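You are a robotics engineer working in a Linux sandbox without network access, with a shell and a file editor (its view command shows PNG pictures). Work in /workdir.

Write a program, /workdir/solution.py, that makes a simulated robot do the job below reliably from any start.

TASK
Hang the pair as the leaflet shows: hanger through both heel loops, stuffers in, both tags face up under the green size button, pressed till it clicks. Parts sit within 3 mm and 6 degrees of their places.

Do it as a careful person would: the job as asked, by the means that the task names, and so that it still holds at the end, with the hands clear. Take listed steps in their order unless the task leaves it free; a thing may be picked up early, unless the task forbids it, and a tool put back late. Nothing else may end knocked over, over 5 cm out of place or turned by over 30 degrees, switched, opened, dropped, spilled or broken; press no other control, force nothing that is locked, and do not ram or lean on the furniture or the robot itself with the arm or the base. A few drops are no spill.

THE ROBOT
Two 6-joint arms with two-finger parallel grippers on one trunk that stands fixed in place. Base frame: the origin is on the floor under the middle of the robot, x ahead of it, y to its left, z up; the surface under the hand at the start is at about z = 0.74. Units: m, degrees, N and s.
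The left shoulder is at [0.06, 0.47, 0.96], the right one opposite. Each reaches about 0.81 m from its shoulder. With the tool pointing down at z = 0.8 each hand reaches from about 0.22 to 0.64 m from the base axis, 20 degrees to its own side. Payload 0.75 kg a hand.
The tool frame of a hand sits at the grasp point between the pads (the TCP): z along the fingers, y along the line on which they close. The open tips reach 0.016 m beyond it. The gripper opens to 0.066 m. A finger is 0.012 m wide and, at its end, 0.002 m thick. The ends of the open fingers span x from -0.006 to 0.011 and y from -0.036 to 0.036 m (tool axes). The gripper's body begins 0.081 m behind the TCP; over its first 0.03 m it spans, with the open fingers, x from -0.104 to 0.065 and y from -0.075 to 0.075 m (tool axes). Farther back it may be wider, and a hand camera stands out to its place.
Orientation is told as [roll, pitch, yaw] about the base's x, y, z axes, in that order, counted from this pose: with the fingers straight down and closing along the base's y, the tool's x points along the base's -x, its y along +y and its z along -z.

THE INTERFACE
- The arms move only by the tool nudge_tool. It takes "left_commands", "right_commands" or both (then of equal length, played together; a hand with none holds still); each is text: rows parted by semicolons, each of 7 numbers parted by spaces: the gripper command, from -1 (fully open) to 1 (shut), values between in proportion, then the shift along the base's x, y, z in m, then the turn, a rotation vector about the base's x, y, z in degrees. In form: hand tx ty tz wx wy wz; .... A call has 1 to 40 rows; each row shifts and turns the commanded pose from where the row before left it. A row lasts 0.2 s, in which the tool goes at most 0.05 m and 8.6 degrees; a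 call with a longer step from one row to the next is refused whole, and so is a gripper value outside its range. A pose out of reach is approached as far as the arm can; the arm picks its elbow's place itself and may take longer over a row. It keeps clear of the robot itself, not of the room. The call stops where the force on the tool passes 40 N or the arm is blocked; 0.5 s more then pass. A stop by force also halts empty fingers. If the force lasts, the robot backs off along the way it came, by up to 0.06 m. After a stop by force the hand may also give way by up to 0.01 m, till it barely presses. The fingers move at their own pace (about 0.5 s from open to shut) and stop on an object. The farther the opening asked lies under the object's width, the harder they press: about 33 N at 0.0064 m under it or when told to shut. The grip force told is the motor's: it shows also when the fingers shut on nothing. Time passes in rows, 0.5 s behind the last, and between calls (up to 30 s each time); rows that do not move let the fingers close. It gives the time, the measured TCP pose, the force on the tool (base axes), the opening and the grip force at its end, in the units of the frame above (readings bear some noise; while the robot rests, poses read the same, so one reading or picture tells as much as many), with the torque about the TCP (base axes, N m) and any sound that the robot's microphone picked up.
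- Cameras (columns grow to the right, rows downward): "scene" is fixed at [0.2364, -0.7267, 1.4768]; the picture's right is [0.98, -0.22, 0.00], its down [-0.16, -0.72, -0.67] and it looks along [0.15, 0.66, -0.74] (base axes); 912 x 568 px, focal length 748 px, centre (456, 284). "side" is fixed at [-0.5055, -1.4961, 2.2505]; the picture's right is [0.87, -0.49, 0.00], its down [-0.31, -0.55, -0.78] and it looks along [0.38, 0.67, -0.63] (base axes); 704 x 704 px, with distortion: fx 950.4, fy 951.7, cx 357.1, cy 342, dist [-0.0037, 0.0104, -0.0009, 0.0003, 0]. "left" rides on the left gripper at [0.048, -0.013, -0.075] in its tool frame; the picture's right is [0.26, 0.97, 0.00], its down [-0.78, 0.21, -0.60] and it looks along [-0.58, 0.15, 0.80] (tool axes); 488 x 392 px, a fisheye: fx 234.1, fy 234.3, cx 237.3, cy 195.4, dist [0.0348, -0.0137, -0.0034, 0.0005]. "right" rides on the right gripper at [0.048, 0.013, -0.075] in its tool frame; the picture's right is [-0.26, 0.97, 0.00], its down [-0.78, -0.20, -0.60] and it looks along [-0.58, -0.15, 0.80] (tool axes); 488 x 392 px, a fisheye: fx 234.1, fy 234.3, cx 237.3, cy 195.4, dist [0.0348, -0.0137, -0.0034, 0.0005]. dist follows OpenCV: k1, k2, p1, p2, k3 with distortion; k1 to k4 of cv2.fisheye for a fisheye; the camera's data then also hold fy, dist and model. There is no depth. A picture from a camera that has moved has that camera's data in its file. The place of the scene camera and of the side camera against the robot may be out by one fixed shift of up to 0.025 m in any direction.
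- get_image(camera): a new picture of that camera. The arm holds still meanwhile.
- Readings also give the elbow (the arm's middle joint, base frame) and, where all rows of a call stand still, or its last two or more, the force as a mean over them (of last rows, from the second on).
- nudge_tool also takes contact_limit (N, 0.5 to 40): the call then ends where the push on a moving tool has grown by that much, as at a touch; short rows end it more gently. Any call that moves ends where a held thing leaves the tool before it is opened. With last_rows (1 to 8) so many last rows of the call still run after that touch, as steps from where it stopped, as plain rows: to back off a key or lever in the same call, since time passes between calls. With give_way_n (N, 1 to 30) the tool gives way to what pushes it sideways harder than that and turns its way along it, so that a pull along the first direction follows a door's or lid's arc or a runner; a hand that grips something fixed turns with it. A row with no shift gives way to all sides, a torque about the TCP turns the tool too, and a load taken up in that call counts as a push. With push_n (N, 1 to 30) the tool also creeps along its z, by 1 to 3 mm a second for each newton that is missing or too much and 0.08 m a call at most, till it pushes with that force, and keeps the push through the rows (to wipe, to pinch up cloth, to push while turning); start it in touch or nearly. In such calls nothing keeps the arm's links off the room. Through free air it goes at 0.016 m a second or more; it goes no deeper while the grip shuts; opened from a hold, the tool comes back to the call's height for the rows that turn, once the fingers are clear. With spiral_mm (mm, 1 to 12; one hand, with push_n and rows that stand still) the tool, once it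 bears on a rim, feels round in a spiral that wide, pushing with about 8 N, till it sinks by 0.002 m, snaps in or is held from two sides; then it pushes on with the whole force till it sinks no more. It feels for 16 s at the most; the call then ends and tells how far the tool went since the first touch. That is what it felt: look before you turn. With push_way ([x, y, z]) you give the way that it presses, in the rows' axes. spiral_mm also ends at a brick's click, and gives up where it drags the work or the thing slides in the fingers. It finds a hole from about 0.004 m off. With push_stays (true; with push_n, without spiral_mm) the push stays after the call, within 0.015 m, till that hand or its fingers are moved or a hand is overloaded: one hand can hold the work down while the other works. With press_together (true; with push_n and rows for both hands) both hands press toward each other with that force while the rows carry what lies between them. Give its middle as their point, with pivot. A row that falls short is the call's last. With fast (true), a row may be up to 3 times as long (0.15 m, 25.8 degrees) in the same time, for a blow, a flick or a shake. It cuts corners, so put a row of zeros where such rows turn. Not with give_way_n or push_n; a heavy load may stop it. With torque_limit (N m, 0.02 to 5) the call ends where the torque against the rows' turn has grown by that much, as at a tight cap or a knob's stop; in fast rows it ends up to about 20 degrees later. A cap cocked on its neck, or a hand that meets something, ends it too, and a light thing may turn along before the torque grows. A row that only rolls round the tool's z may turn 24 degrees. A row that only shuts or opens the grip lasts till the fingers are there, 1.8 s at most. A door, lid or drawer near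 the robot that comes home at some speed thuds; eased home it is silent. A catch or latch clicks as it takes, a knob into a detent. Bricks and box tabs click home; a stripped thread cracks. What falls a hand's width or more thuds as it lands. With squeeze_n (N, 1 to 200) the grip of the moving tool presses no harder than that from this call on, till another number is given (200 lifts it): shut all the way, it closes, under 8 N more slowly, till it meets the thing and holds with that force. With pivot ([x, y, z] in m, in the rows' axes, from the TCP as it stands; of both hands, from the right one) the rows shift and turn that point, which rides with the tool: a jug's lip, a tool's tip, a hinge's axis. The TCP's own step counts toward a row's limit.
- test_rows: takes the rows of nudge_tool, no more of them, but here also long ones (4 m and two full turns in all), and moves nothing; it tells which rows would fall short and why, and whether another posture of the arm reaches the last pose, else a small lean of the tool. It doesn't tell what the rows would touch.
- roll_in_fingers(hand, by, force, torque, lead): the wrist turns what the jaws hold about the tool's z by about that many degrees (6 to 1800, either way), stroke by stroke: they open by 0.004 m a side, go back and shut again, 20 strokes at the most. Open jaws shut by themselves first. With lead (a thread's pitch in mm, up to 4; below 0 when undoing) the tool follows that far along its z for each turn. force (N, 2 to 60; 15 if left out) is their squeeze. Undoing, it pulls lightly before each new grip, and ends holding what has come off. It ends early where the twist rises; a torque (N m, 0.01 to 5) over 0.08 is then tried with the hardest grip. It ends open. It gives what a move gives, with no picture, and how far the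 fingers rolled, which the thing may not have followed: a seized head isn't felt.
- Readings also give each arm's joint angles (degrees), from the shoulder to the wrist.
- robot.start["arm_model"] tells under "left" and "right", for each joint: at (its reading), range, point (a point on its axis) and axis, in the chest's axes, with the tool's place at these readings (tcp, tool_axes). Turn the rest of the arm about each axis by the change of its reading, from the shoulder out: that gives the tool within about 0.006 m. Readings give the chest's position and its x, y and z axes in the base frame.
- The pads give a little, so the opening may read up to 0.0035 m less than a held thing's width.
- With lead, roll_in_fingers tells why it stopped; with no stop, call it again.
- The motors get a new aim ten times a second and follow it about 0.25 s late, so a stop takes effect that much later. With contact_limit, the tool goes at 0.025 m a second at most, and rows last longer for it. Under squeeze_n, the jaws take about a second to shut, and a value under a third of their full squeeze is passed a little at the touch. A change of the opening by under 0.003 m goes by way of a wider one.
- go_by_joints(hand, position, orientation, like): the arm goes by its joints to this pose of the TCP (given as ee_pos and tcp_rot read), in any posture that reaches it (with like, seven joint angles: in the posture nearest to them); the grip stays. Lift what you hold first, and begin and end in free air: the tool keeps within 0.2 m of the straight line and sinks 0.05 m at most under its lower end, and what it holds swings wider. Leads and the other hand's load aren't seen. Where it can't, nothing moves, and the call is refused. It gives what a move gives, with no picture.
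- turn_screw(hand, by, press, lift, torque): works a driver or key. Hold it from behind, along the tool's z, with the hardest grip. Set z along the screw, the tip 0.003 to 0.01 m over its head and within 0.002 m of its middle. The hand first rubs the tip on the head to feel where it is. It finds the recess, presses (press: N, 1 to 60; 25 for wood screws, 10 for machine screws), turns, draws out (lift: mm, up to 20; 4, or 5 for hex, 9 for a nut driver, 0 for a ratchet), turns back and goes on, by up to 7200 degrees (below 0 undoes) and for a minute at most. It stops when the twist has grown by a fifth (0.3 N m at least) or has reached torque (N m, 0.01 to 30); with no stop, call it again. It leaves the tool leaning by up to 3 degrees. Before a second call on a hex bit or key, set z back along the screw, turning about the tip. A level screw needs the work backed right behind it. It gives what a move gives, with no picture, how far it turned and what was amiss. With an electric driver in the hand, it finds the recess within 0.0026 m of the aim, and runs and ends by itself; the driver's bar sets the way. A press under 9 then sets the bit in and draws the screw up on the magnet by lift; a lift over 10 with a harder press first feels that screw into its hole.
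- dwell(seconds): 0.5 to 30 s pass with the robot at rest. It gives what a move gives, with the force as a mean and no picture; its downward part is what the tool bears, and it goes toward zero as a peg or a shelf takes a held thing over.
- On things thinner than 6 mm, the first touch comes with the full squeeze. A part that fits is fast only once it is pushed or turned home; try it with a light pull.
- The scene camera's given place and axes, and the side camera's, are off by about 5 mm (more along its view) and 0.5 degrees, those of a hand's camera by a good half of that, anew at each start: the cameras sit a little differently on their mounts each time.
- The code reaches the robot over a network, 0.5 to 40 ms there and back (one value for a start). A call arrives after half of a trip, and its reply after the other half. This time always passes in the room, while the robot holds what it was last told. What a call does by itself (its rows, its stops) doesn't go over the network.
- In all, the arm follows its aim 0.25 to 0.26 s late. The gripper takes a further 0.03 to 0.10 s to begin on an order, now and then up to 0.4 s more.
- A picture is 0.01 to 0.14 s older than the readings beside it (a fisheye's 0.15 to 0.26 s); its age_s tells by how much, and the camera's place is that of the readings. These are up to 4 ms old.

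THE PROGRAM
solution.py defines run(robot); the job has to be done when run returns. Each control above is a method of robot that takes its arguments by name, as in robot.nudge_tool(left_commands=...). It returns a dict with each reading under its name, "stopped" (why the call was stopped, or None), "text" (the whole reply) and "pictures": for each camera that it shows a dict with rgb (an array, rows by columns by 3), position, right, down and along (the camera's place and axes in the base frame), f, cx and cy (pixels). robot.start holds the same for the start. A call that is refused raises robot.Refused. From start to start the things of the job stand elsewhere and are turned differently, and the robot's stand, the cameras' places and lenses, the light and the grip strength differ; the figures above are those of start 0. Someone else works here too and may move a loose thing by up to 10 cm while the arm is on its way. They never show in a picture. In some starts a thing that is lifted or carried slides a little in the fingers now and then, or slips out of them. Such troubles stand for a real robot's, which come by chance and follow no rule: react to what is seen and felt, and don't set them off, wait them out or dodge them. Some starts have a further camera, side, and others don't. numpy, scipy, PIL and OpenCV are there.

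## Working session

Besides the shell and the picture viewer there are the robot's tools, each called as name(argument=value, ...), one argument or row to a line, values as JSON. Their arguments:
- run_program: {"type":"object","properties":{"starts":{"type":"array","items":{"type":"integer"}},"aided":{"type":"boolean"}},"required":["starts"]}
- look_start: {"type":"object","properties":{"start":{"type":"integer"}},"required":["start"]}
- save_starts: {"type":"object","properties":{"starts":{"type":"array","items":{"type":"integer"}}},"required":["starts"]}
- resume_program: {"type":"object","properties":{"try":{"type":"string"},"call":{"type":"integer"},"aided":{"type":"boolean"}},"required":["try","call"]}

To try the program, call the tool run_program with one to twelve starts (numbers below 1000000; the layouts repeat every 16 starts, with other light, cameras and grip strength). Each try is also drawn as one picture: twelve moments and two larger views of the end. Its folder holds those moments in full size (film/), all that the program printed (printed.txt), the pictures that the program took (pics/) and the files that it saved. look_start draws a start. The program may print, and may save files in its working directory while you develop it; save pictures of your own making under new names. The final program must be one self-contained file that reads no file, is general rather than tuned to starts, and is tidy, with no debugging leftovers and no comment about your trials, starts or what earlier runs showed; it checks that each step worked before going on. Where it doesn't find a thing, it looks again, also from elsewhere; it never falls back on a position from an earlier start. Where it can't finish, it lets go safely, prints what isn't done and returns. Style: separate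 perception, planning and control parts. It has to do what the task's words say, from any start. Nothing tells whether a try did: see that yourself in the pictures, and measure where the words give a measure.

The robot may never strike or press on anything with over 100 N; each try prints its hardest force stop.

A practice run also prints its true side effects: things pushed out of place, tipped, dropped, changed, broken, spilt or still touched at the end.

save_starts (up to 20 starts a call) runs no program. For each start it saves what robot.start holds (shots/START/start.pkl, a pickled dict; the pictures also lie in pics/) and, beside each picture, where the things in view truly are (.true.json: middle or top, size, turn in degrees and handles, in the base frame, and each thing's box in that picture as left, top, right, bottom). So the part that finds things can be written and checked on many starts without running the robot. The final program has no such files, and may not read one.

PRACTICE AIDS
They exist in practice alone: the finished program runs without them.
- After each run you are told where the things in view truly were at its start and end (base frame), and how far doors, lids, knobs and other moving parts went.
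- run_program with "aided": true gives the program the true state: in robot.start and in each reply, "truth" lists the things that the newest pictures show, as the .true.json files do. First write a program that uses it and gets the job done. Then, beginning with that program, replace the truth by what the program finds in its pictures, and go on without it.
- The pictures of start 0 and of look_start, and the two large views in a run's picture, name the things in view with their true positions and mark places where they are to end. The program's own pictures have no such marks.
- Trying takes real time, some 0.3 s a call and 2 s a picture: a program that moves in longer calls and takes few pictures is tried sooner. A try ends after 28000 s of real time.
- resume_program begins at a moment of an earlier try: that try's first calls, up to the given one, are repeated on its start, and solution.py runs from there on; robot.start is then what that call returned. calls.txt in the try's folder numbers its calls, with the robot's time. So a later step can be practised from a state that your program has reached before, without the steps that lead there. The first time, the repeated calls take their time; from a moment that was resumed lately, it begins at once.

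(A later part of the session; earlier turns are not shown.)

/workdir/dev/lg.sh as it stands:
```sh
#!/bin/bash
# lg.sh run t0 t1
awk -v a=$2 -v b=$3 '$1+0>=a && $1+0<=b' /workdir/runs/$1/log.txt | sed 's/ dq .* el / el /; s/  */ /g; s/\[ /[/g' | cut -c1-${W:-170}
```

run_program(
  starts=[2000,2001,2003,2006,2009,2012],
)

```text
start 2000: the program ran to its end; ended at 622 s after 444 calls; force stops 0; side effects: none; picture: runs/041_start2000/film.png
truly, at the start (base frame, m): studded hanger middle [0.297, 0.316, 0.771], turned -97.0 degrees; kraft tag middle [0.294, 0.216, 0.763], turned -97.0 degrees; barcode tag middle [0.285, 0.152, 0.763], turned -97.0 degrees; light blue trainer middle [0.358, -0.362, 0.782], turned 13.0 degrees; pulp stuffer middle [0.354, -0.175, 0.772], turned 108.0 degrees; light blue trainer middle [0.47, 0.087, 0.782], turned 1.0 degrees; pulp stuffer middle [0.251, -0.248, 0.772], turned -116.0 degrees; green size button middle [0.201, 0.334, 0.748], turned -103.0 degrees; shoe strap middle [0.47, 0.096, 0.802], turned to -0.0 degrees (shut 0.0, open 110.0); yellow size button middle [0.42, 0.22, 0.748], turned -90.0 degrees; tag rest middle [0.298, 0.251, 0.751], turned -97.0 degrees; shoe strap middle [0.356, -0.353, 0.802], turned to -0.0 degrees (shut 0.0, open 110.0); red size button middle [0.46, 0.28, 0.748], turned -90.0 degrees; leaflet middle [0.714, -0.053, 0.873], turned -82.0 degrees
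truly, at the end (base frame, m): studded hanger middle [0.306, -0.051, 0.819], turned -89.0 degrees; kraft tag middle [0.304, -0.031, 0.815], turned -179.0 degrees; barcode tag middle [0.305, -0.072, 0.816], turned 1.0 degrees; light blue trainer middle [0.431, -0.007, 0.782], turned -89.0 degrees; pulp stuffer middle [0.397, -0.006, 0.795], turned 91.0 degrees; light blue trainer middle [0.432, -0.092, 0.782], turned -90.0 degrees; pulp stuffer middle [0.396, -0.093, 0.795], turned -90.0 degrees; green size button middle [0.304, -0.051, 0.825], turned 15.0 degrees; tag rest middle [0.298, 0.251, 0.751], turned -97.0 degrees; shoe strap middle [0.441, -0.092, 0.802], turned to -0.0 degrees (shut 0.0, open 110.0); yellow size button middle [0.42, 0.22, 0.748], turned -90.0 degrees
truly, parts that move: shoe strap turns from 0 (shut) to 110 (open) degrees: -0 at the start, -0 to -0 on the way, -0 at the end; shoe strap turns from 0 (shut) to 110 (open) degrees: -0 at the start, -0 to -0 on the way, -0 at the end; shoe strap turns from 0 (shut) to 110 (open) degrees: -0 at the start, -0 to -0 on the way, -0 at the end; shoe strap turns from 0 (shut) to 110 (open) degrees: -0 at the start, -0 to -0 on the way, -0 at the end; shoe strap turns from 0 (shut) to 110 (open) degrees: -0 at the start, -0 to -0 on the way, -0 at the end; shoe strap turns from 0 (shut) to 110 (open) degrees: -0 at the start, -0 to -0 on the way, -0 at the end; shoe strap turns from 0 (shut) to 110 (open) degrees: -0 at the start, -0 to -0 on the way, -0 at the end; shoe strap turns from 0 (shut) to 110 (open) degrees: -0 at the start, -0 to -0 on the way, -0 at the end
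The pair is hung.

start 2001: the program ran to its end; ended at 884 s after 532 calls; force stops 0; side effects: none; picture: runs/041_start2001/film.png
truly, at the start (base frame, m): studded hanger middle [0.352, 0.294, 0.771], turned -81.0 degrees; kraft tag middle [0.377, 0.196, 0.763], turned -81.0 degrees; barcode tag middle [0.388, 0.132, 0.763], turned -81.0 degrees; light blue trainer middle [0.434, -0.474, 0.782], turned -94.0 degrees; pulp stuffer middle [0.261, -0.169, 0.772], turned 27.0 degrees; light blue trainer middle [0.401, -0.258, 0.782], turned -164.0 degrees; pulp stuffer middle [0.601, -0.306, 0.772], turned 46.0 degrees; green size button middle [0.263, 0.268, 0.748], turned 163.0 degrees; tag rest middle [0.372, 0.231, 0.751], turned -81.0 degrees; shoe strap middle [0.403, -0.268, 0.802], turned to -0.0 degrees (shut 0.0, open 110.0); yellow size button middle [0.47, 0.22, 0.748], turned -90.0 degrees; red size button middle [0.51, 0.28, 0.748], turned -90.0 degrees; shoe strap middle [0.443, -0.474, 0.802], turned to -0.0 degrees (shut 0.0, open 110.0); leaflet middle [0.721, 0.06, 0.873], turned -74.0 degrees
truly, at the end (base frame, m): studded hanger middle [0.356, -0.049, 0.819], turned -92.0 degrees; kraft tag middle [0.354, -0.029, 0.815], turned 179.0 degrees; barcode tag middle [0.354, -0.069, 0.816], turned -1.0 degrees; light blue trainer middle [0.482, -0.006, 0.782], turned -90.0 degrees; pulp stuffer middle [0.448, -0.005, 0.795], turned -89.0 degrees; light blue trainer middle [0.482, -0.093, 0.782], turned -90.0 degrees; pulp stuffer middle [0.448, -0.093, 0.795], turned -90.0 degrees; green size button middle [0.396, 0.013, 0.749], turned 35.0 degrees; tag rest middle [0.371, 0.231, 0.751], turned -81.0 degrees
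truly, parts that move: shoe strap turns from 0 (shut) to 110 (open) degrees: -0 at the start, -0 to -0 on the way, -0 at the end; shoe strap turns from 0 (shut) to 110 (open) degrees: -0 at the start, -0 to -0 on the way, -0 at the end; shoe strap turns from 0 (shut) to 110 (open) degrees: -0 at the start, -0 to -0 on the way, -0 at the end; shoe strap turns from 0 (shut) to 110 (open) degrees: -0 at the start, -0 to -0 on the way, -0 at the end; shoe strap turns from 0 (shut) to 110 (open) degrees: -0 at the start, -0 to -0 on the way, -0 at the end; shoe strap turns from 0 (shut) to 110 (open) degrees: -0 at the start, -0 to -0 on the way, -0 at the end; shoe strap turns from 0 (shut) to 110 (open) degrees: -0 at the start, -0 to -0 on the way, -0 at the end; shoe strap turns from 0 (shut) to 110 (open) degrees: -0 at the start, -0 to -0 on the way, -0 at the end
Not done: green button

start 2003: the program ran to its end; ended at 481 s after 373 calls; force stops 0; side effects: none; picture: runs/041_start2003/film.png
truly, at the start (base frame, m): studded hanger middle [0.274, 0.126, 0.771], turned -76.0 degrees; kraft tag middle [0.307, 0.031, 0.763], turned -76.0 degrees; barcode tag middle [0.323, -0.032, 0.763], turned -76.0 degrees; light blue trainer middle [0.317, -0.45, 0.782], turned 141.0 degrees; pulp stuffer middle [0.258, -0.247, 0.772], turned -166.0 degrees; light blue trainer middle [0.444, -0.236, 0.782], turned -170.0 degrees; pulp stuffer middle [0.627, -0.23, 0.772], turned -171.0 degrees; green size button middle [0.513, 0.097, 0.748], turned -137.0 degrees; tag rest middle [0.299, 0.065, 0.751], turned -76.0 degrees; shoe strap middle [0.311, -0.457, 0.802], turned to -0.0 degrees (shut 0.0, open 110.0); shoe strap middle [0.446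, -0.245, 0.802], turned to -0.0 degrees (shut 0.0, open 110.0); yellow size button middle [0.47, 0.12, 0.748], turned -90.0 degrees; red size button middle [0.51, 0.18, 0.748], turned -90.0 degrees
truly, at the end (base frame, m): studded hanger middle [0.274, 0.084, 0.763], turned -64.0 degrees; kraft tag middle [0.309, 0.03, 0.763], turned -76.0 degrees; barcode tag middle [0.323, -0.032, 0.763], turned -76.0 degrees; light blue trainer middle [0.317, -0.45, 0.782], turned 141.0 degrees; pulp stuffer middle [0.258, -0.247, 0.772], turned -166.0 degrees; light blue trainer middle [0.444, -0.236, 0.782], turned -170.0 degrees; pulp stuffer middle [0.627, -0.23, 0.772], turned -171.0 degrees; green size button middle [0.513, 0.097, 0.748], turned -137.0 degrees; shoe strap middle [0.311, -0.457, 0.802], turned to -0.0 degrees (shut 0.0, open 110.0); tag rest middle [0.299, 0.065, 0.751], turned -76.0 degrees; shoe strap middle [0.446, -0.245, 0.802], turned to -0.0 degrees (shut 0.0, open 110.0)
truly, parts that move: shoe strap turns from 0 (shut) to 110 (open) degrees: -0 at the start, -0 to -0 on the way, -0 at the end; shoe strap turns from 0 (shut) to 110 (open) degrees: -0 at the start, -0 to -0 on the way, -0 at the end; shoe strap turns from 0 (shut) to 110 (open) degrees: -0 at the start, -0 to -0 on the way, -0 at the end
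Not done: hanger, left shoe, right shoe, stuffer, stuffer, kraft tag, barcode tag, green button

start 2006: the program ran to its end; ended at 614 s after 443 calls; force stops 0; side effects: none; picture: runs/041_start2006/film.png
truly, at the start (base frame, m): studded hanger middle [0.3, 0.268, 0.771], turned -101.0 degrees; kraft tag middle [0.289, 0.168, 0.763], turned -101.0 degrees; barcode tag middle [0.276, 0.104, 0.763], turned -101.0 degrees; light blue trainer middle [0.296, -0.459, 0.782], turned -135.0 degrees; pulp stuffer middle [0.318, 0.003, 0.772], turned -83.0 degrees; light blue trainer middle [0.347, -0.254, 0.782], turned -74.0 degrees; pulp stuffer middle [0.485, -0.256, 0.772], turned 37.0 degrees; green size button middle [0.387, 0.233, 0.748], turned 85.0 degrees; tag rest middle [0.296, 0.202, 0.751], turned -101.0 degrees; yellow size button middle [0.42, 0.17, 0.748], turned -90.0 degrees; shoe strap middle [0.356, -0.252, 0.802], turned to -0.0 degrees (shut 0.0, open 110.0); red size button middle [0.46, 0.23, 0.748], turned -90.0 degrees
truly, at the end (base frame, m): studded hanger middle [0.306, -0.101, 0.819], turned -89.0 degrees; kraft tag middle [0.304, -0.081, 0.815], turned 178.0 degrees; barcode tag middle [0.304, -0.121, 0.816], turned -1.0 degrees; light blue trainer middle [0.431, -0.057, 0.782], turned -89.0 degrees; pulp stuffer middle [0.397, -0.057, 0.795], turned -91.0 degrees; light blue trainer middle [0.431, -0.143, 0.782], turned -90.0 degrees; pulp stuffer middle [0.395, -0.144, 0.795], turned 89.0 degrees; green size button middle [0.304, -0.101, 0.825], turned -32.0 degrees; tag rest middle [0.296, 0.202, 0.751], turned -101.0 degrees; shoe strap middle [0.44, -0.143, 0.802], turned to -0.0 degrees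 (shut 0.0, open 110.0); yellow size button middle [0.42, 0.17, 0.748], turned -90.0 degrees; red size button middle [0.46, 0.23, 0.748], turned -90.0 degrees
truly, parts that move: shoe strap turns from 0 (shut) to 110 (open) degrees: -0 at the start, -0 to -0 on the way, -0 at the end; shoe strap turns from 0 (shut) to 110 (open) degrees: -0 at the start, -0 to -0 on the way, -0 at the end; shoe strap turns from 0 (shut) to 110 (open) degrees: -0 at the start, -0 to -0 on the way, -0 at the end; shoe strap turns from 0 (shut) to 110 (open) degrees: -0 at the start, -0 to -0 on the way, -0 at the end; shoe strap turns from 0 (shut) to 110 (open) degrees: -0 at the start, -0 to -0 on the way, -0 at the end; shoe strap turns from 0 (shut) to 110 (open) degrees: -0 at the start, -0 to -0 on the way, -0 at the end; shoe strap turns from 0 (shut) to 110 (open) degrees: -0 at the start, -0 to -0 on the way, -0 at the end; shoe strap turns from 0 (shut) to 110 (open) degrees: -0 at the start, -0 to -0 on the way, -0 at the end
The pair is hung.

start 2009: the program ran to its end; ended at 904 s after 566 calls; force stops 0; side effects: none; picture: runs/041_start2009/film.png
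truly, at the start (base frame, m): studded hanger middle [0.375, 0.263, 0.771], turned -92.0 degrees; kraft tag middle [0.38, 0.163, 0.763], turned -92.0 degrees; barcode tag middle [0.378, 0.098, 0.763], turned -92.0 degrees; light blue trainer middle [0.609, -0.344, 0.782], turned -124.0 degrees; pulp stuffer middle [0.394, 0.027, 0.772], turned -70.0 degrees; light blue trainer middle [0.529, -0.091, 0.782], turned -14.0 degrees; pulp stuffer middle [0.549, -0.48, 0.772], turned -27.0 degrees; green size button middle [0.422, -0.159, 0.748], turned -59.0 degrees; tag rest middle [0.382, 0.198, 0.751], turned -92.0 degrees; yellow size button middle [0.52, 0.22, 0.748], turned -90.0 degrees; red size button middle [0.56, 0.28, 0.748], turned -90.0 degrees; shoe strap middle [0.532, -0.082, 0.802], turned to -0.0 degrees (shut 0.0, open 110.0)
truly, at the end (base frame, m): studded hanger middle [0.406, -0.05, 0.819], turned -90.0 degrees; kraft tag middle [0.384, 0.05, 0.753], turned -170.0 degrees; barcode tag middle [0.392, 0.063, 0.754], turned -112.0 degrees; light blue trainer middle [0.531, -0.008, 0.782], turned -89.0 degrees; pulp stuffer middle [0.497, -0.091, 0.795], turned -89.0 degrees; light blue trainer middle [0.531, -0.093, 0.782], turned -90.0 degrees; pulp stuffer middle [0.498, -0.007, 0.795], turned -90.0 degrees; green size button middle [0.422, -0.159, 0.748], turned -59.0 degrees; tag rest middle [0.387, 0.189, 0.751], turned -91.0 degrees
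truly, parts that move: shoe strap turns from 0 (shut) to 110 (open) degrees: -0 at the start, -0 to -0 on the way, -0 at the end; shoe strap turns from 0 (shut) to 110 (open) degrees: -0 at the start, -0 to -0 on the way, -0 at the end; shoe strap turns from 0 (shut) to 110 (open) degrees: -0 at the start, -0 to -0 on the way, -0 at the end; shoe strap turns from 0 (shut) to 110 (open) degrees: -0 at the start, -0 to -0 on the way, -0 at the end; shoe strap turns from 0 (shut) to 110 (open) degrees: -0 at the start, -0 to -0 on the way, -0 at the end; shoe strap turns from 0 (shut) to 110 (open) degrees: -0 at the start, -0 to -0 on the way, -0 at the end; shoe strap turns from 0 (shut) to 110 (open) degrees: -0 at the start, -0 to -0 on the way, -0 at the end; shoe strap turns from 0 (shut) to 110 (open) degrees: -0 at the start, -0 to -0 on the way, -0 at the end
Not done: kraft tag, barcode tag, green button

start 2012: the program ran to its end; ended at 704 s after 478 calls; force stops 0; side effects: none; picture: runs/041_start2012/film.png
truly, at the start (base frame, m): studded hanger middle [0.37, 0.199, 0.771], turned -93.0 degrees; kraft tag middle [0.373, 0.098, 0.763], turned -93.0 degrees; barcode tag middle [0.369, 0.033, 0.763], turned -93.0 degrees; light blue trainer middle [0.463, -0.571, 0.782], turned -91.0 degrees; pulp stuffer middle [0.319, -0.16, 0.772], turned -74.0 degrees; light blue trainer middle [0.411, -0.328, 0.782], turned -71.0 degrees; pulp stuffer middle [0.577, -0.193, 0.772], turned 158.0 degrees; green size button middle [0.397, -0.057, 0.748], turned 164.0 degrees; shoe strap middle [0.42, -0.325, 0.802], turned to -0.0 degrees (shut 0.0, open 110.0); tag rest middle [0.375, 0.133, 0.751], turned -93.0 degrees; yellow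 size button middle [0.52, 0.07, 0.748], turned -90.0 degrees; red size button middle [0.56, 0.13, 0.748], turned -90.0 degrees; shoe strap middle [0.472, -0.57, 0.802], turned to -0.0 degrees (shut 0.0, open 110.0)
truly, at the end (base frame, m): studded hanger middle [0.406, -0.199, 0.819], turned -90.0 degrees; kraft tag middle [0.404, -0.18, 0.815], turned 180.0 degrees; barcode tag middle [0.405, -0.219, 0.816], turned 1.0 degrees; light blue trainer middle [0.532, -0.156, 0.782], turned -90.0 degrees; pulp stuffer middle [0.497, -0.243, 0.795], turned -92.0 degrees; light blue trainer middle [0.531, -0.243, 0.782], turned -90.0 degrees; pulp stuffer middle [0.498, -0.156, 0.795], turned 90.0 degrees; green size button middle [0.404, -0.199, 0.825], turned -166.0 degrees; tag rest middle [0.375, 0.133, 0.751], turned -93.0 degrees
truly, parts that move: shoe strap turns from 0 (shut) to 110 (open) degrees: -0 at the start, -0 to -0 on the way, -0 at the end; shoe strap turns from 0 (shut) to 110 (open) degrees: -0 at the start, -0 to -0 on the way, -0 at the end; shoe strap turns from 0 (shut) to 110 (open) degrees: -0 at the start, -0 to -0 on the way, -0 at the end; shoe strap turns from 0 (shut) to 110 (open) degrees: -0 at the start, -0 to -0 on the way, -0 at the end; shoe strap turns from 0 (shut) to 110 (open) degrees: -0 at the start, -0 to -0 on the way, -0 at the end; shoe strap turns from 0 (shut) to 110 (open) degrees: -0 at the start, -0 to -0 on the way, -0 at the end; shoe strap turns from 0 (shut) to 110 (open) degrees: -0 at the start, -0 to -0 on the way, -0 at the end; shoe strap turns from 0 (shut) to 110 (open) degrees: -0 at the start, -0 to -0 on the way, -0 at the end
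The pair is hung.
```

```bash
cd /workdir; for r in 2001 2003 2009; do echo == $r; awk '/TESTDROP row/ && /TEXT/{n=NR} {a[NR]=$0} END{for(i=n;i<=NR;i++) if (a[i] ~ /TEXT|CARRY|SETBACK|discover|PLACED|END/) print a[i]}' runs/041_start$r/log.txt | sed 's/  */ /g' | cut -c1-150 | head -16; done; python - <<'E'
import cv2,numpy as np
ims=[cv2.imread('/workdir/runs/041_start%d/film.png'%s)[600:1000,:640] for s in (2001,2003,2009)]
cv2.imwrite('/workdir/v/o.png',np.hstack(ims))
E
```

```text
== 2001
 561.6 TEXT TESTDROP row 18 of 40 at [0.323, 0.1919, 0.8474] []
 563.4 SETBACK green button : the green button has slipped
 569.2 discover green button ['left', 'scene', 'side'] False [321. 182. 740.] -90 tilt 0
 578.7 discover green button ['scene', 'side'] False [321. 182. 740.] -90 tilt 0
 578.7 discover green button ['scene', 'side'] False [321. 182. 740.] -90 tilt 0
 588.6 discover green button ['left'] False [321. 182. 740.] -90 tilt 0
 592.4 discover green button ['left'] False [321. 182. 740.] -90 tilt 0
 601.6 discover green button ['right'] False [321. 182. 740.] -90 tilt 0
 614.3 discover green button ['left'] False [321. 182. 740.] -90 tilt 0
 628.2 discover green button ['right'] False [321. 182. 740.] -90 tilt 0
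 640.7 discover green button ['left'] False [321. 182. 740.] -90 tilt 0
 645.5 discover green button ['left'] False [321. 182. 740.] -90 tilt 0
 656.6 discover green button ['right'] False [321. 182. 740.] -90 tilt 0
 661.9 discover green button ['right'] False [321. 182. 740.] -90 tilt 0
 667.9 discover green button ['right'] False [321. 182. 740.] -90 tilt 0
 672.2 discover green button ['right'] False [321. 182. 740.] -90 tilt 0
== 2003
 42.9 TEXT TESTDROP row 7 of 20 at [0.3218, 0.0348, 0.8665] []
 45.0 SETBACK hanger : the hanger has slipped
 50.2 discover hanger ['right', 'scene', 'side'] False [351. 49. 740.] 11 tilt 0
 67.7 discover hanger ['scene', 'side'] True [328. 49. 743.] 13 tilt 6
 67.7 CARRY kraft tag left aside tip [-36. 0. -3.] lean 0b roll 0 cost 4.0 from [326. 38. 762.] 14 to [326. 38. 762.] 14 call 40
 104.3 PLACED kraft tag 0.2 mm 0.1 0.3 deg [-0.16 -0.05 -0.18]
 104.3 CARRY kraft tag left aside tip [-36. 0. -3.] lean 0b roll 0 cost 3.2 from [326. 38. 762.] 14 to [327. 37. 762.] 14 call 68
 130.3 PLACED kraft tag 0.4 mm 0.2 0.4 deg [ 0.34 0.01 -0.01]
 130.3 CARRY kraft tag left aside tip [-36. 0. -3.] lean 0b roll 0 cost 3.2 from [328. 37. 762.] 14 to [327. 37. 762.] 14 call 89
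 156.8 PLACED kraft tag 0.9 mm 0.3 0.4 deg [ 0.86 -0.17 0.17]
 156.8 CARRY kraft tag left aside tip [-36. 0. -3.] lean 0b roll 0 cost 3.3 from [328. 37. 762.] 14 to [328. 37. 762.] 14 call 111
 183.3 PLACED kraft tag 0.8 mm 0.1 0.5 deg [0.79 0.13 0.26]
 183.3 CARRY kraft tag left aside tip [-36. 0. -3.] lean 0b roll 0 cost 4.0 from [328. 37. 762.] 14 to [328. 36. 762.] 14 call 134
 217.1 PLACED kraft tag 0.4 mm 0.0 0.3 deg [ 0.27 -0.11 -0.16]
 217.1 CARRY kraft tag left aside tip [-36. 0. -3.] lean 0b roll 0 cost 4.0 from [328. 36. 761.] 14 to [328. 36. 762.] 14 call 157
 244.3 PLACED kraft tag 0.8 mm 0.1 0.2 deg [ 0.75 -0.04 -0.02]
== 2009
 570.7 TEXT TESTDROP row 13 of 26 at [0.3871, 0.0462, 0.8685] ['heard: thud']
 574.0 SETBACK kraft tag : the kraft tag has slipped
 579.1 discover kraft tag ['left', 'scene', 'side'] True [412. 91. 763.] -30 tilt 1
 589.9 CARRY barcode tag left aside tip [-41. 0. -3.] lean 10c roll 0 cost 8.0 from [396. 102. 763.] 1 to [400. 164. 762.] -16 call 381
 618.9 SETBACK kraft tag : the barcode tag has slipped
 635.6 discover kraft tag ['side', 'scene'] True [395. 149. 762.] -44 tilt 1
 635.6 CARRY barcode tag left aside tip [-41. 0. -3.] lean 0b roll 0 cost 11.9 from [398. 170. 762.] -1 to [400. 104. 762.] -1 call 414
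 678.9 SETBACK kraft tag : the barcode tag has slipped
 692.9 discover barcode tag ['left', 'scene', 'side'] True [368. 39. 742.] -180 tilt 5
 702.3 discover kraft tag ['side', 'scene'] True [389. 85. 759.] -62 tilt 1
 702.3 CARRY kraft tag left final tip [-36. 0. -3.] lean 15b roll 0 cost 4.0 from [389. 85. 759.] -62 to [409. -43. 814.] -89 call 454
 757.1 SETBACK kraft tag : the kraft tag has moved
 760.2 CARRY kraft tag left final tip [-41. 0. -6.] lean 9c roll 8 cost 9.8 from [397. 67. 764.] -61 to [409. -43. 814.] -89 call 494
 783.0 discover barcode tag ['scene', 'side', 'left'] True [401. -59. 813.] 0 tilt 2
 783.0 discover kraft tag ['scene', 'side', 'left'] True [391. 55. 747.] -70 tilt 28
 783.0 SETBACK kraft tag : the kraft tag has moved
```

View /workdir/v/o.png

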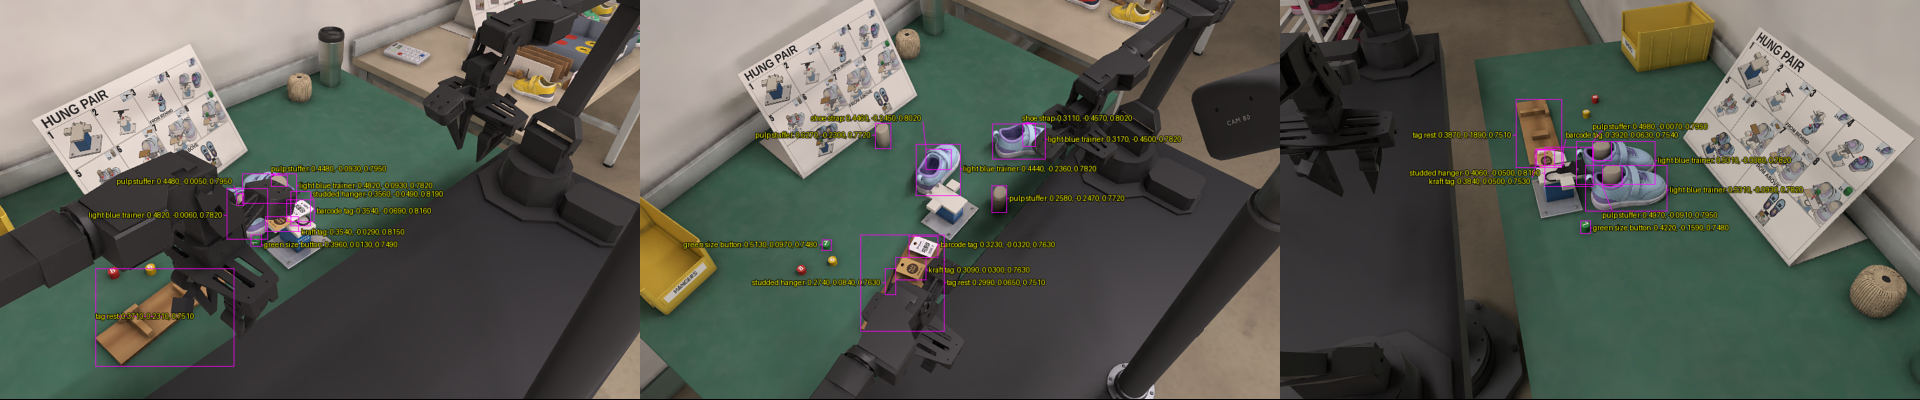

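```bash
cd /workdir; dev/lg.sh 041_start2003 45 76 | grep "pic\|discover" | cut -c1-210; echo; dev/lg.sh 041_start2009 574 640 | grep "pic\|discover\|CARRY\|shut\|SETB" | cut -c1-200
```

```text
 50.2 pic 9 call 30 right 0.1s res:0.57/260/0 jig:0.60/183/1 kra:0.53/184/0 bar:0.57/197/0
 50.2 pic 10 call 31 scene 0.2s res:0.58/32/0 rig:-0.30/3/0! jig:0.66/153/0 lef:0.69/218/1 stu:0.57/48/0 bar:0.57/94/0 stu:0.61/37/1 yel:0.45/21/0 red:0.51/21/0 gre:0.41/
 50.2 pic 11 call 32 side 0.2s res:0.47/231/0 lef:0.54/260/1 rig:0.50/260/2 jig:0.55/260/0 stu:0.59/63/0 stu:0.43/61/0 bar:0.67/127/0 kra:0.58/128/0 gre:0.51/32/0 yel:0.4
 50.2 discover hanger ['right', 'scene', 'side'] False [351. 49. 740.] 11 tilt 0
 67.7 pic 12 call 36 scene 0.2s res:0.55/41/0 rig:0.64/260/0 jig:0.63/257/0 lef:0.64/227/1 stu:0.56/48/0 bar:0.58/96/0 stu:0.60/37/0 yel:0.47/21/0 red:0.52/21/0 gre:0.41/
 67.7 pic 13 call 37 side 0.2s res:0.46/251/0 lef:0.52/260/1 rig:0.49/260/1 jig:0.53/260/0 stu:0.57/63/0 stu:0.34/61/1 bar:0.68/127/0 kra:0.59/128/0 gre:0.51/32/0 yel:0.4
 67.7 discover hanger ['scene', 'side'] True [328. 49. 743.] 13 tilt 6
 67.7 pic 14 call 38 scene 0.3s res:0.54/41/0 jig:0.63/258/0 yel:0.47/21/0 red:0.52/21/0 *rig:0.64/260/0 *lef:0.65/224/1 *han:-0.35/2/0! *kra:-0.60/0/0! *stu:0.53/48/0 *b
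 67.7 pic 15 call 39 side 0.5s res:0.52/211/0 jig:0.53/260/0 yel:0.46/23/0 red:0.38/22/0 *lef:0.53/260/1 *rig:0.49/260/1 *han:0.44/68/1 *stu:0.57/63/0 *stu:0.32/61/1 *bar
 67.7 pic 16 call 40 scene 0.2s res:0.53/42/0 rig:0.63/260/0 jig:0.65/253/0 lef:0.63/223/1 han:-0.35/2/0! stu:0.55/48/0 bar:0.58/95/0 stu:0.60/37/0 yel:0.48/21/0 red:0.52

 574.0 shut 12 gap 0.2 19.0
 574.0 SETBACK kraft tag : the kraft tag has slipped
 574.9 shut 12 gap 0.2 19.2
 579.1 pic 145 call 371 left 0.1s res:0.37/75/0 jig:0.56/260/1 han:0.56/125/1 lef:0.50/260/2 rig:0.47/219/2 bar:0.17/94/17! stu:0.29/21/0 stu:0.52/23/0
 579.1 pic 146 call 372 scene 0.2s res:0.66/162/0 rig:0.56/260/1 lef:0.49/214/0 jig:0.71/260/0 han:0.66/154/0 stu:0.36/25/0 stu:0.45/23/0 bar:0.33/110/1 gre:0.43/35/0 yel
 579.1 pic 147 call 373 side 0.2s res:0.61/143/0 rig:0.58/260/1 lef:0.47/173/0 jig:0.70/226/0 han:0.61/128/0 stu:0.34/19/0 stu:0.44/19/0 bar:0.35/92/0 gre:0.34/27/0 yel:0
 579.1 discover kraft tag ['left', 'scene', 'side'] True [412. 91. 763.] -30 tilt 1
 589.9 pic 148 call 377 scene 0.2s res:0.71/168/0 rig:0.57/260/1 lef:0.49/215/0 jig:0.71/260/0 han:0.66/155/0 stu:0.36/24/0 stu:0.53/23/0 bar:0.45/83/1 kra:0.47/95/0 gre:
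 589.9 pic 149 call 378 side 0.2s res:0.68/152/0 rig:0.58/260/1 lef:0.47/173/0 jig:0.70/226/0 han:0.61/129/0 stu:0.33/19/0 stu:0.51/19/0 bar:0.50/70/0 kra:0.42/87/0 gre:0
 589.9 pic 150 call 379 scene 0.3s res:0.72/168/0 jig:0.71/260/0 yel:0.45/20/0 red:0.40/19/0 *rig:0.57/260/0 *lef:0.49/215/0 *han:0.66/155/0 *stu:0.36/24/0 *stu:0.53/23/0
 589.9 pic 151 call 380 side 0.3s res:0.68/151/0 jig:0.71/225/0 yel:0.37/17/0 red:0.35/17/0 *rig:0.58/260/1 *lef:0.48/173/0 *han:0.61/128/0 *stu:0.34/19/0 *stu:0.52/19/0 
 589.9 pic 152 call 381 scene 0.3s res:0.71/168/0 rig:0.56/260/0 lef:0.49/215/0 jig:0.70/260/0 han:0.66/154/0 stu:0.37/24/0 stu:0.53/23/0 bar:0.46/82/1 kra:0.47/99/0 gre:
 589.9 CARRY barcode tag left aside tip [-41. 0. -3.] lean 10c roll 0 cost 8.0 from [396. 102. 763.] 1 to [400. 164. 762.] -16 call 381
 599.3 pic 153 call 384 left 0.2s res:0.35/189/2 jig:0.52/110/2 lef:-0.17/11/0! kra:0.58/206/2 *bar:0.51/227/2
 601.8 pic 154 call 386 left 0.1s res:0.50/205/0 jig:0.44/67/1 lef:0.43/19/1 kra:0.63/260/2 *bar:0.62/217/2
 605.0 pic 155 call 389 left 0.1s res:0.62/193/0 jig:0.41/51/1 lef:0.35/18/0 kra:0.62/260/1 *bar:0.64/179/1
 606.5 shut 12 gap 39.4 11.0
 606.5 pic 156 call 391 left 0.1s *bar:0.65/137/2 res:0.58/176/0 jig:0.43/52/1 kra:0.61/260/2
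 608.3 pic 157 call 393 left 0.2s *bar:0.28/260/1 res:0.43/194/1 jig:0.50/85/2 kra:0.15/20/1!
 609.5 shut 12 gap 39.4 11.8
 617.6 pic 158 call 397 left 0.3s *bar:0.10/183/2!! res:0.67/260/0 jig:0.55/80/1 lef:0.42/96/1 rig:0.38/49/1 kra:-0.02/164/1!!
 618.9 shut 12 gap 39.3 10.9
 618.9 SETBACK kraft tag : the barcode tag has slipped
 621.7 shut 12 gap 39.3 10.7
 623.7 pic 159 call 401 left 0.3s *bar:0.10/169/1!! res:0.64/197/0 jig:0.64/130/1 lef:0.53/162/1 han:0.46/20/1 rig:0.45/56/1 kra:-0.02/180/2!!
 626.1 pic 160 call 403 left 0.3s *bar:0.09/187/3!! res:0.70/260/1 jig:0.45/23/0 lef:0.47/148/0 rig:0.33/29/1 kra:-0.03/179/0!!
 628.2 pic 161 call 405 left 0.3s *bar:0.13/187/3!! res:0.60/260/5 jig:0.38/25/4 lef:0.26/49/1 rig:0.12/15/0! kra:0.06/131/6!!
 629.8 pic 162 call 407 left 0.3s *bar:0.12/187/3!! res:0.70/260/2 jig:0.40/23/1 lef:0.21/49/2! rig:0.15/18/2! kra:0.07/139/4!!
 633.3 pic 163 call 411 left 0.2s res:0.64/260/1 jig:0.48/21/0 lef:0.45/145/0 rig:0.34/22/1 kra:-0.03/183/1!! *bar:0.39/233/4
 635.6 pic 164 call 413 scene 0.2s res:0.61/137/0 rig:0.56/260/0 lef:0.48/213/0 jig:0.71/260/0 han:0.66/154/0 stu:0.37/24/0 stu:0.55/23/0 kra:0.04/114/1!! bar:0.40/102/2 
 635.6 pic 165 call 414 side 0.3s res:0.57/117/0 rig:0.58/260/0 lef:0.47/174/0 jig:0.71/223/0 han:0.59/130/0 stu:0.34/19/0 stu:0.52/19/0 kra:0.06/96/1!! bar:0.44/88/0 gre
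 635.6 discover kraft tag ['side', 'scene'] True [395. 149. 762.] -44 tilt 1
 635.6 CARRY barcode tag left aside tip [-41. 0. -3.] lean 0b roll 0 cost 11.9 from [398. 170. 762.] -1 to [400. 104. 762.] -1 call 414
```

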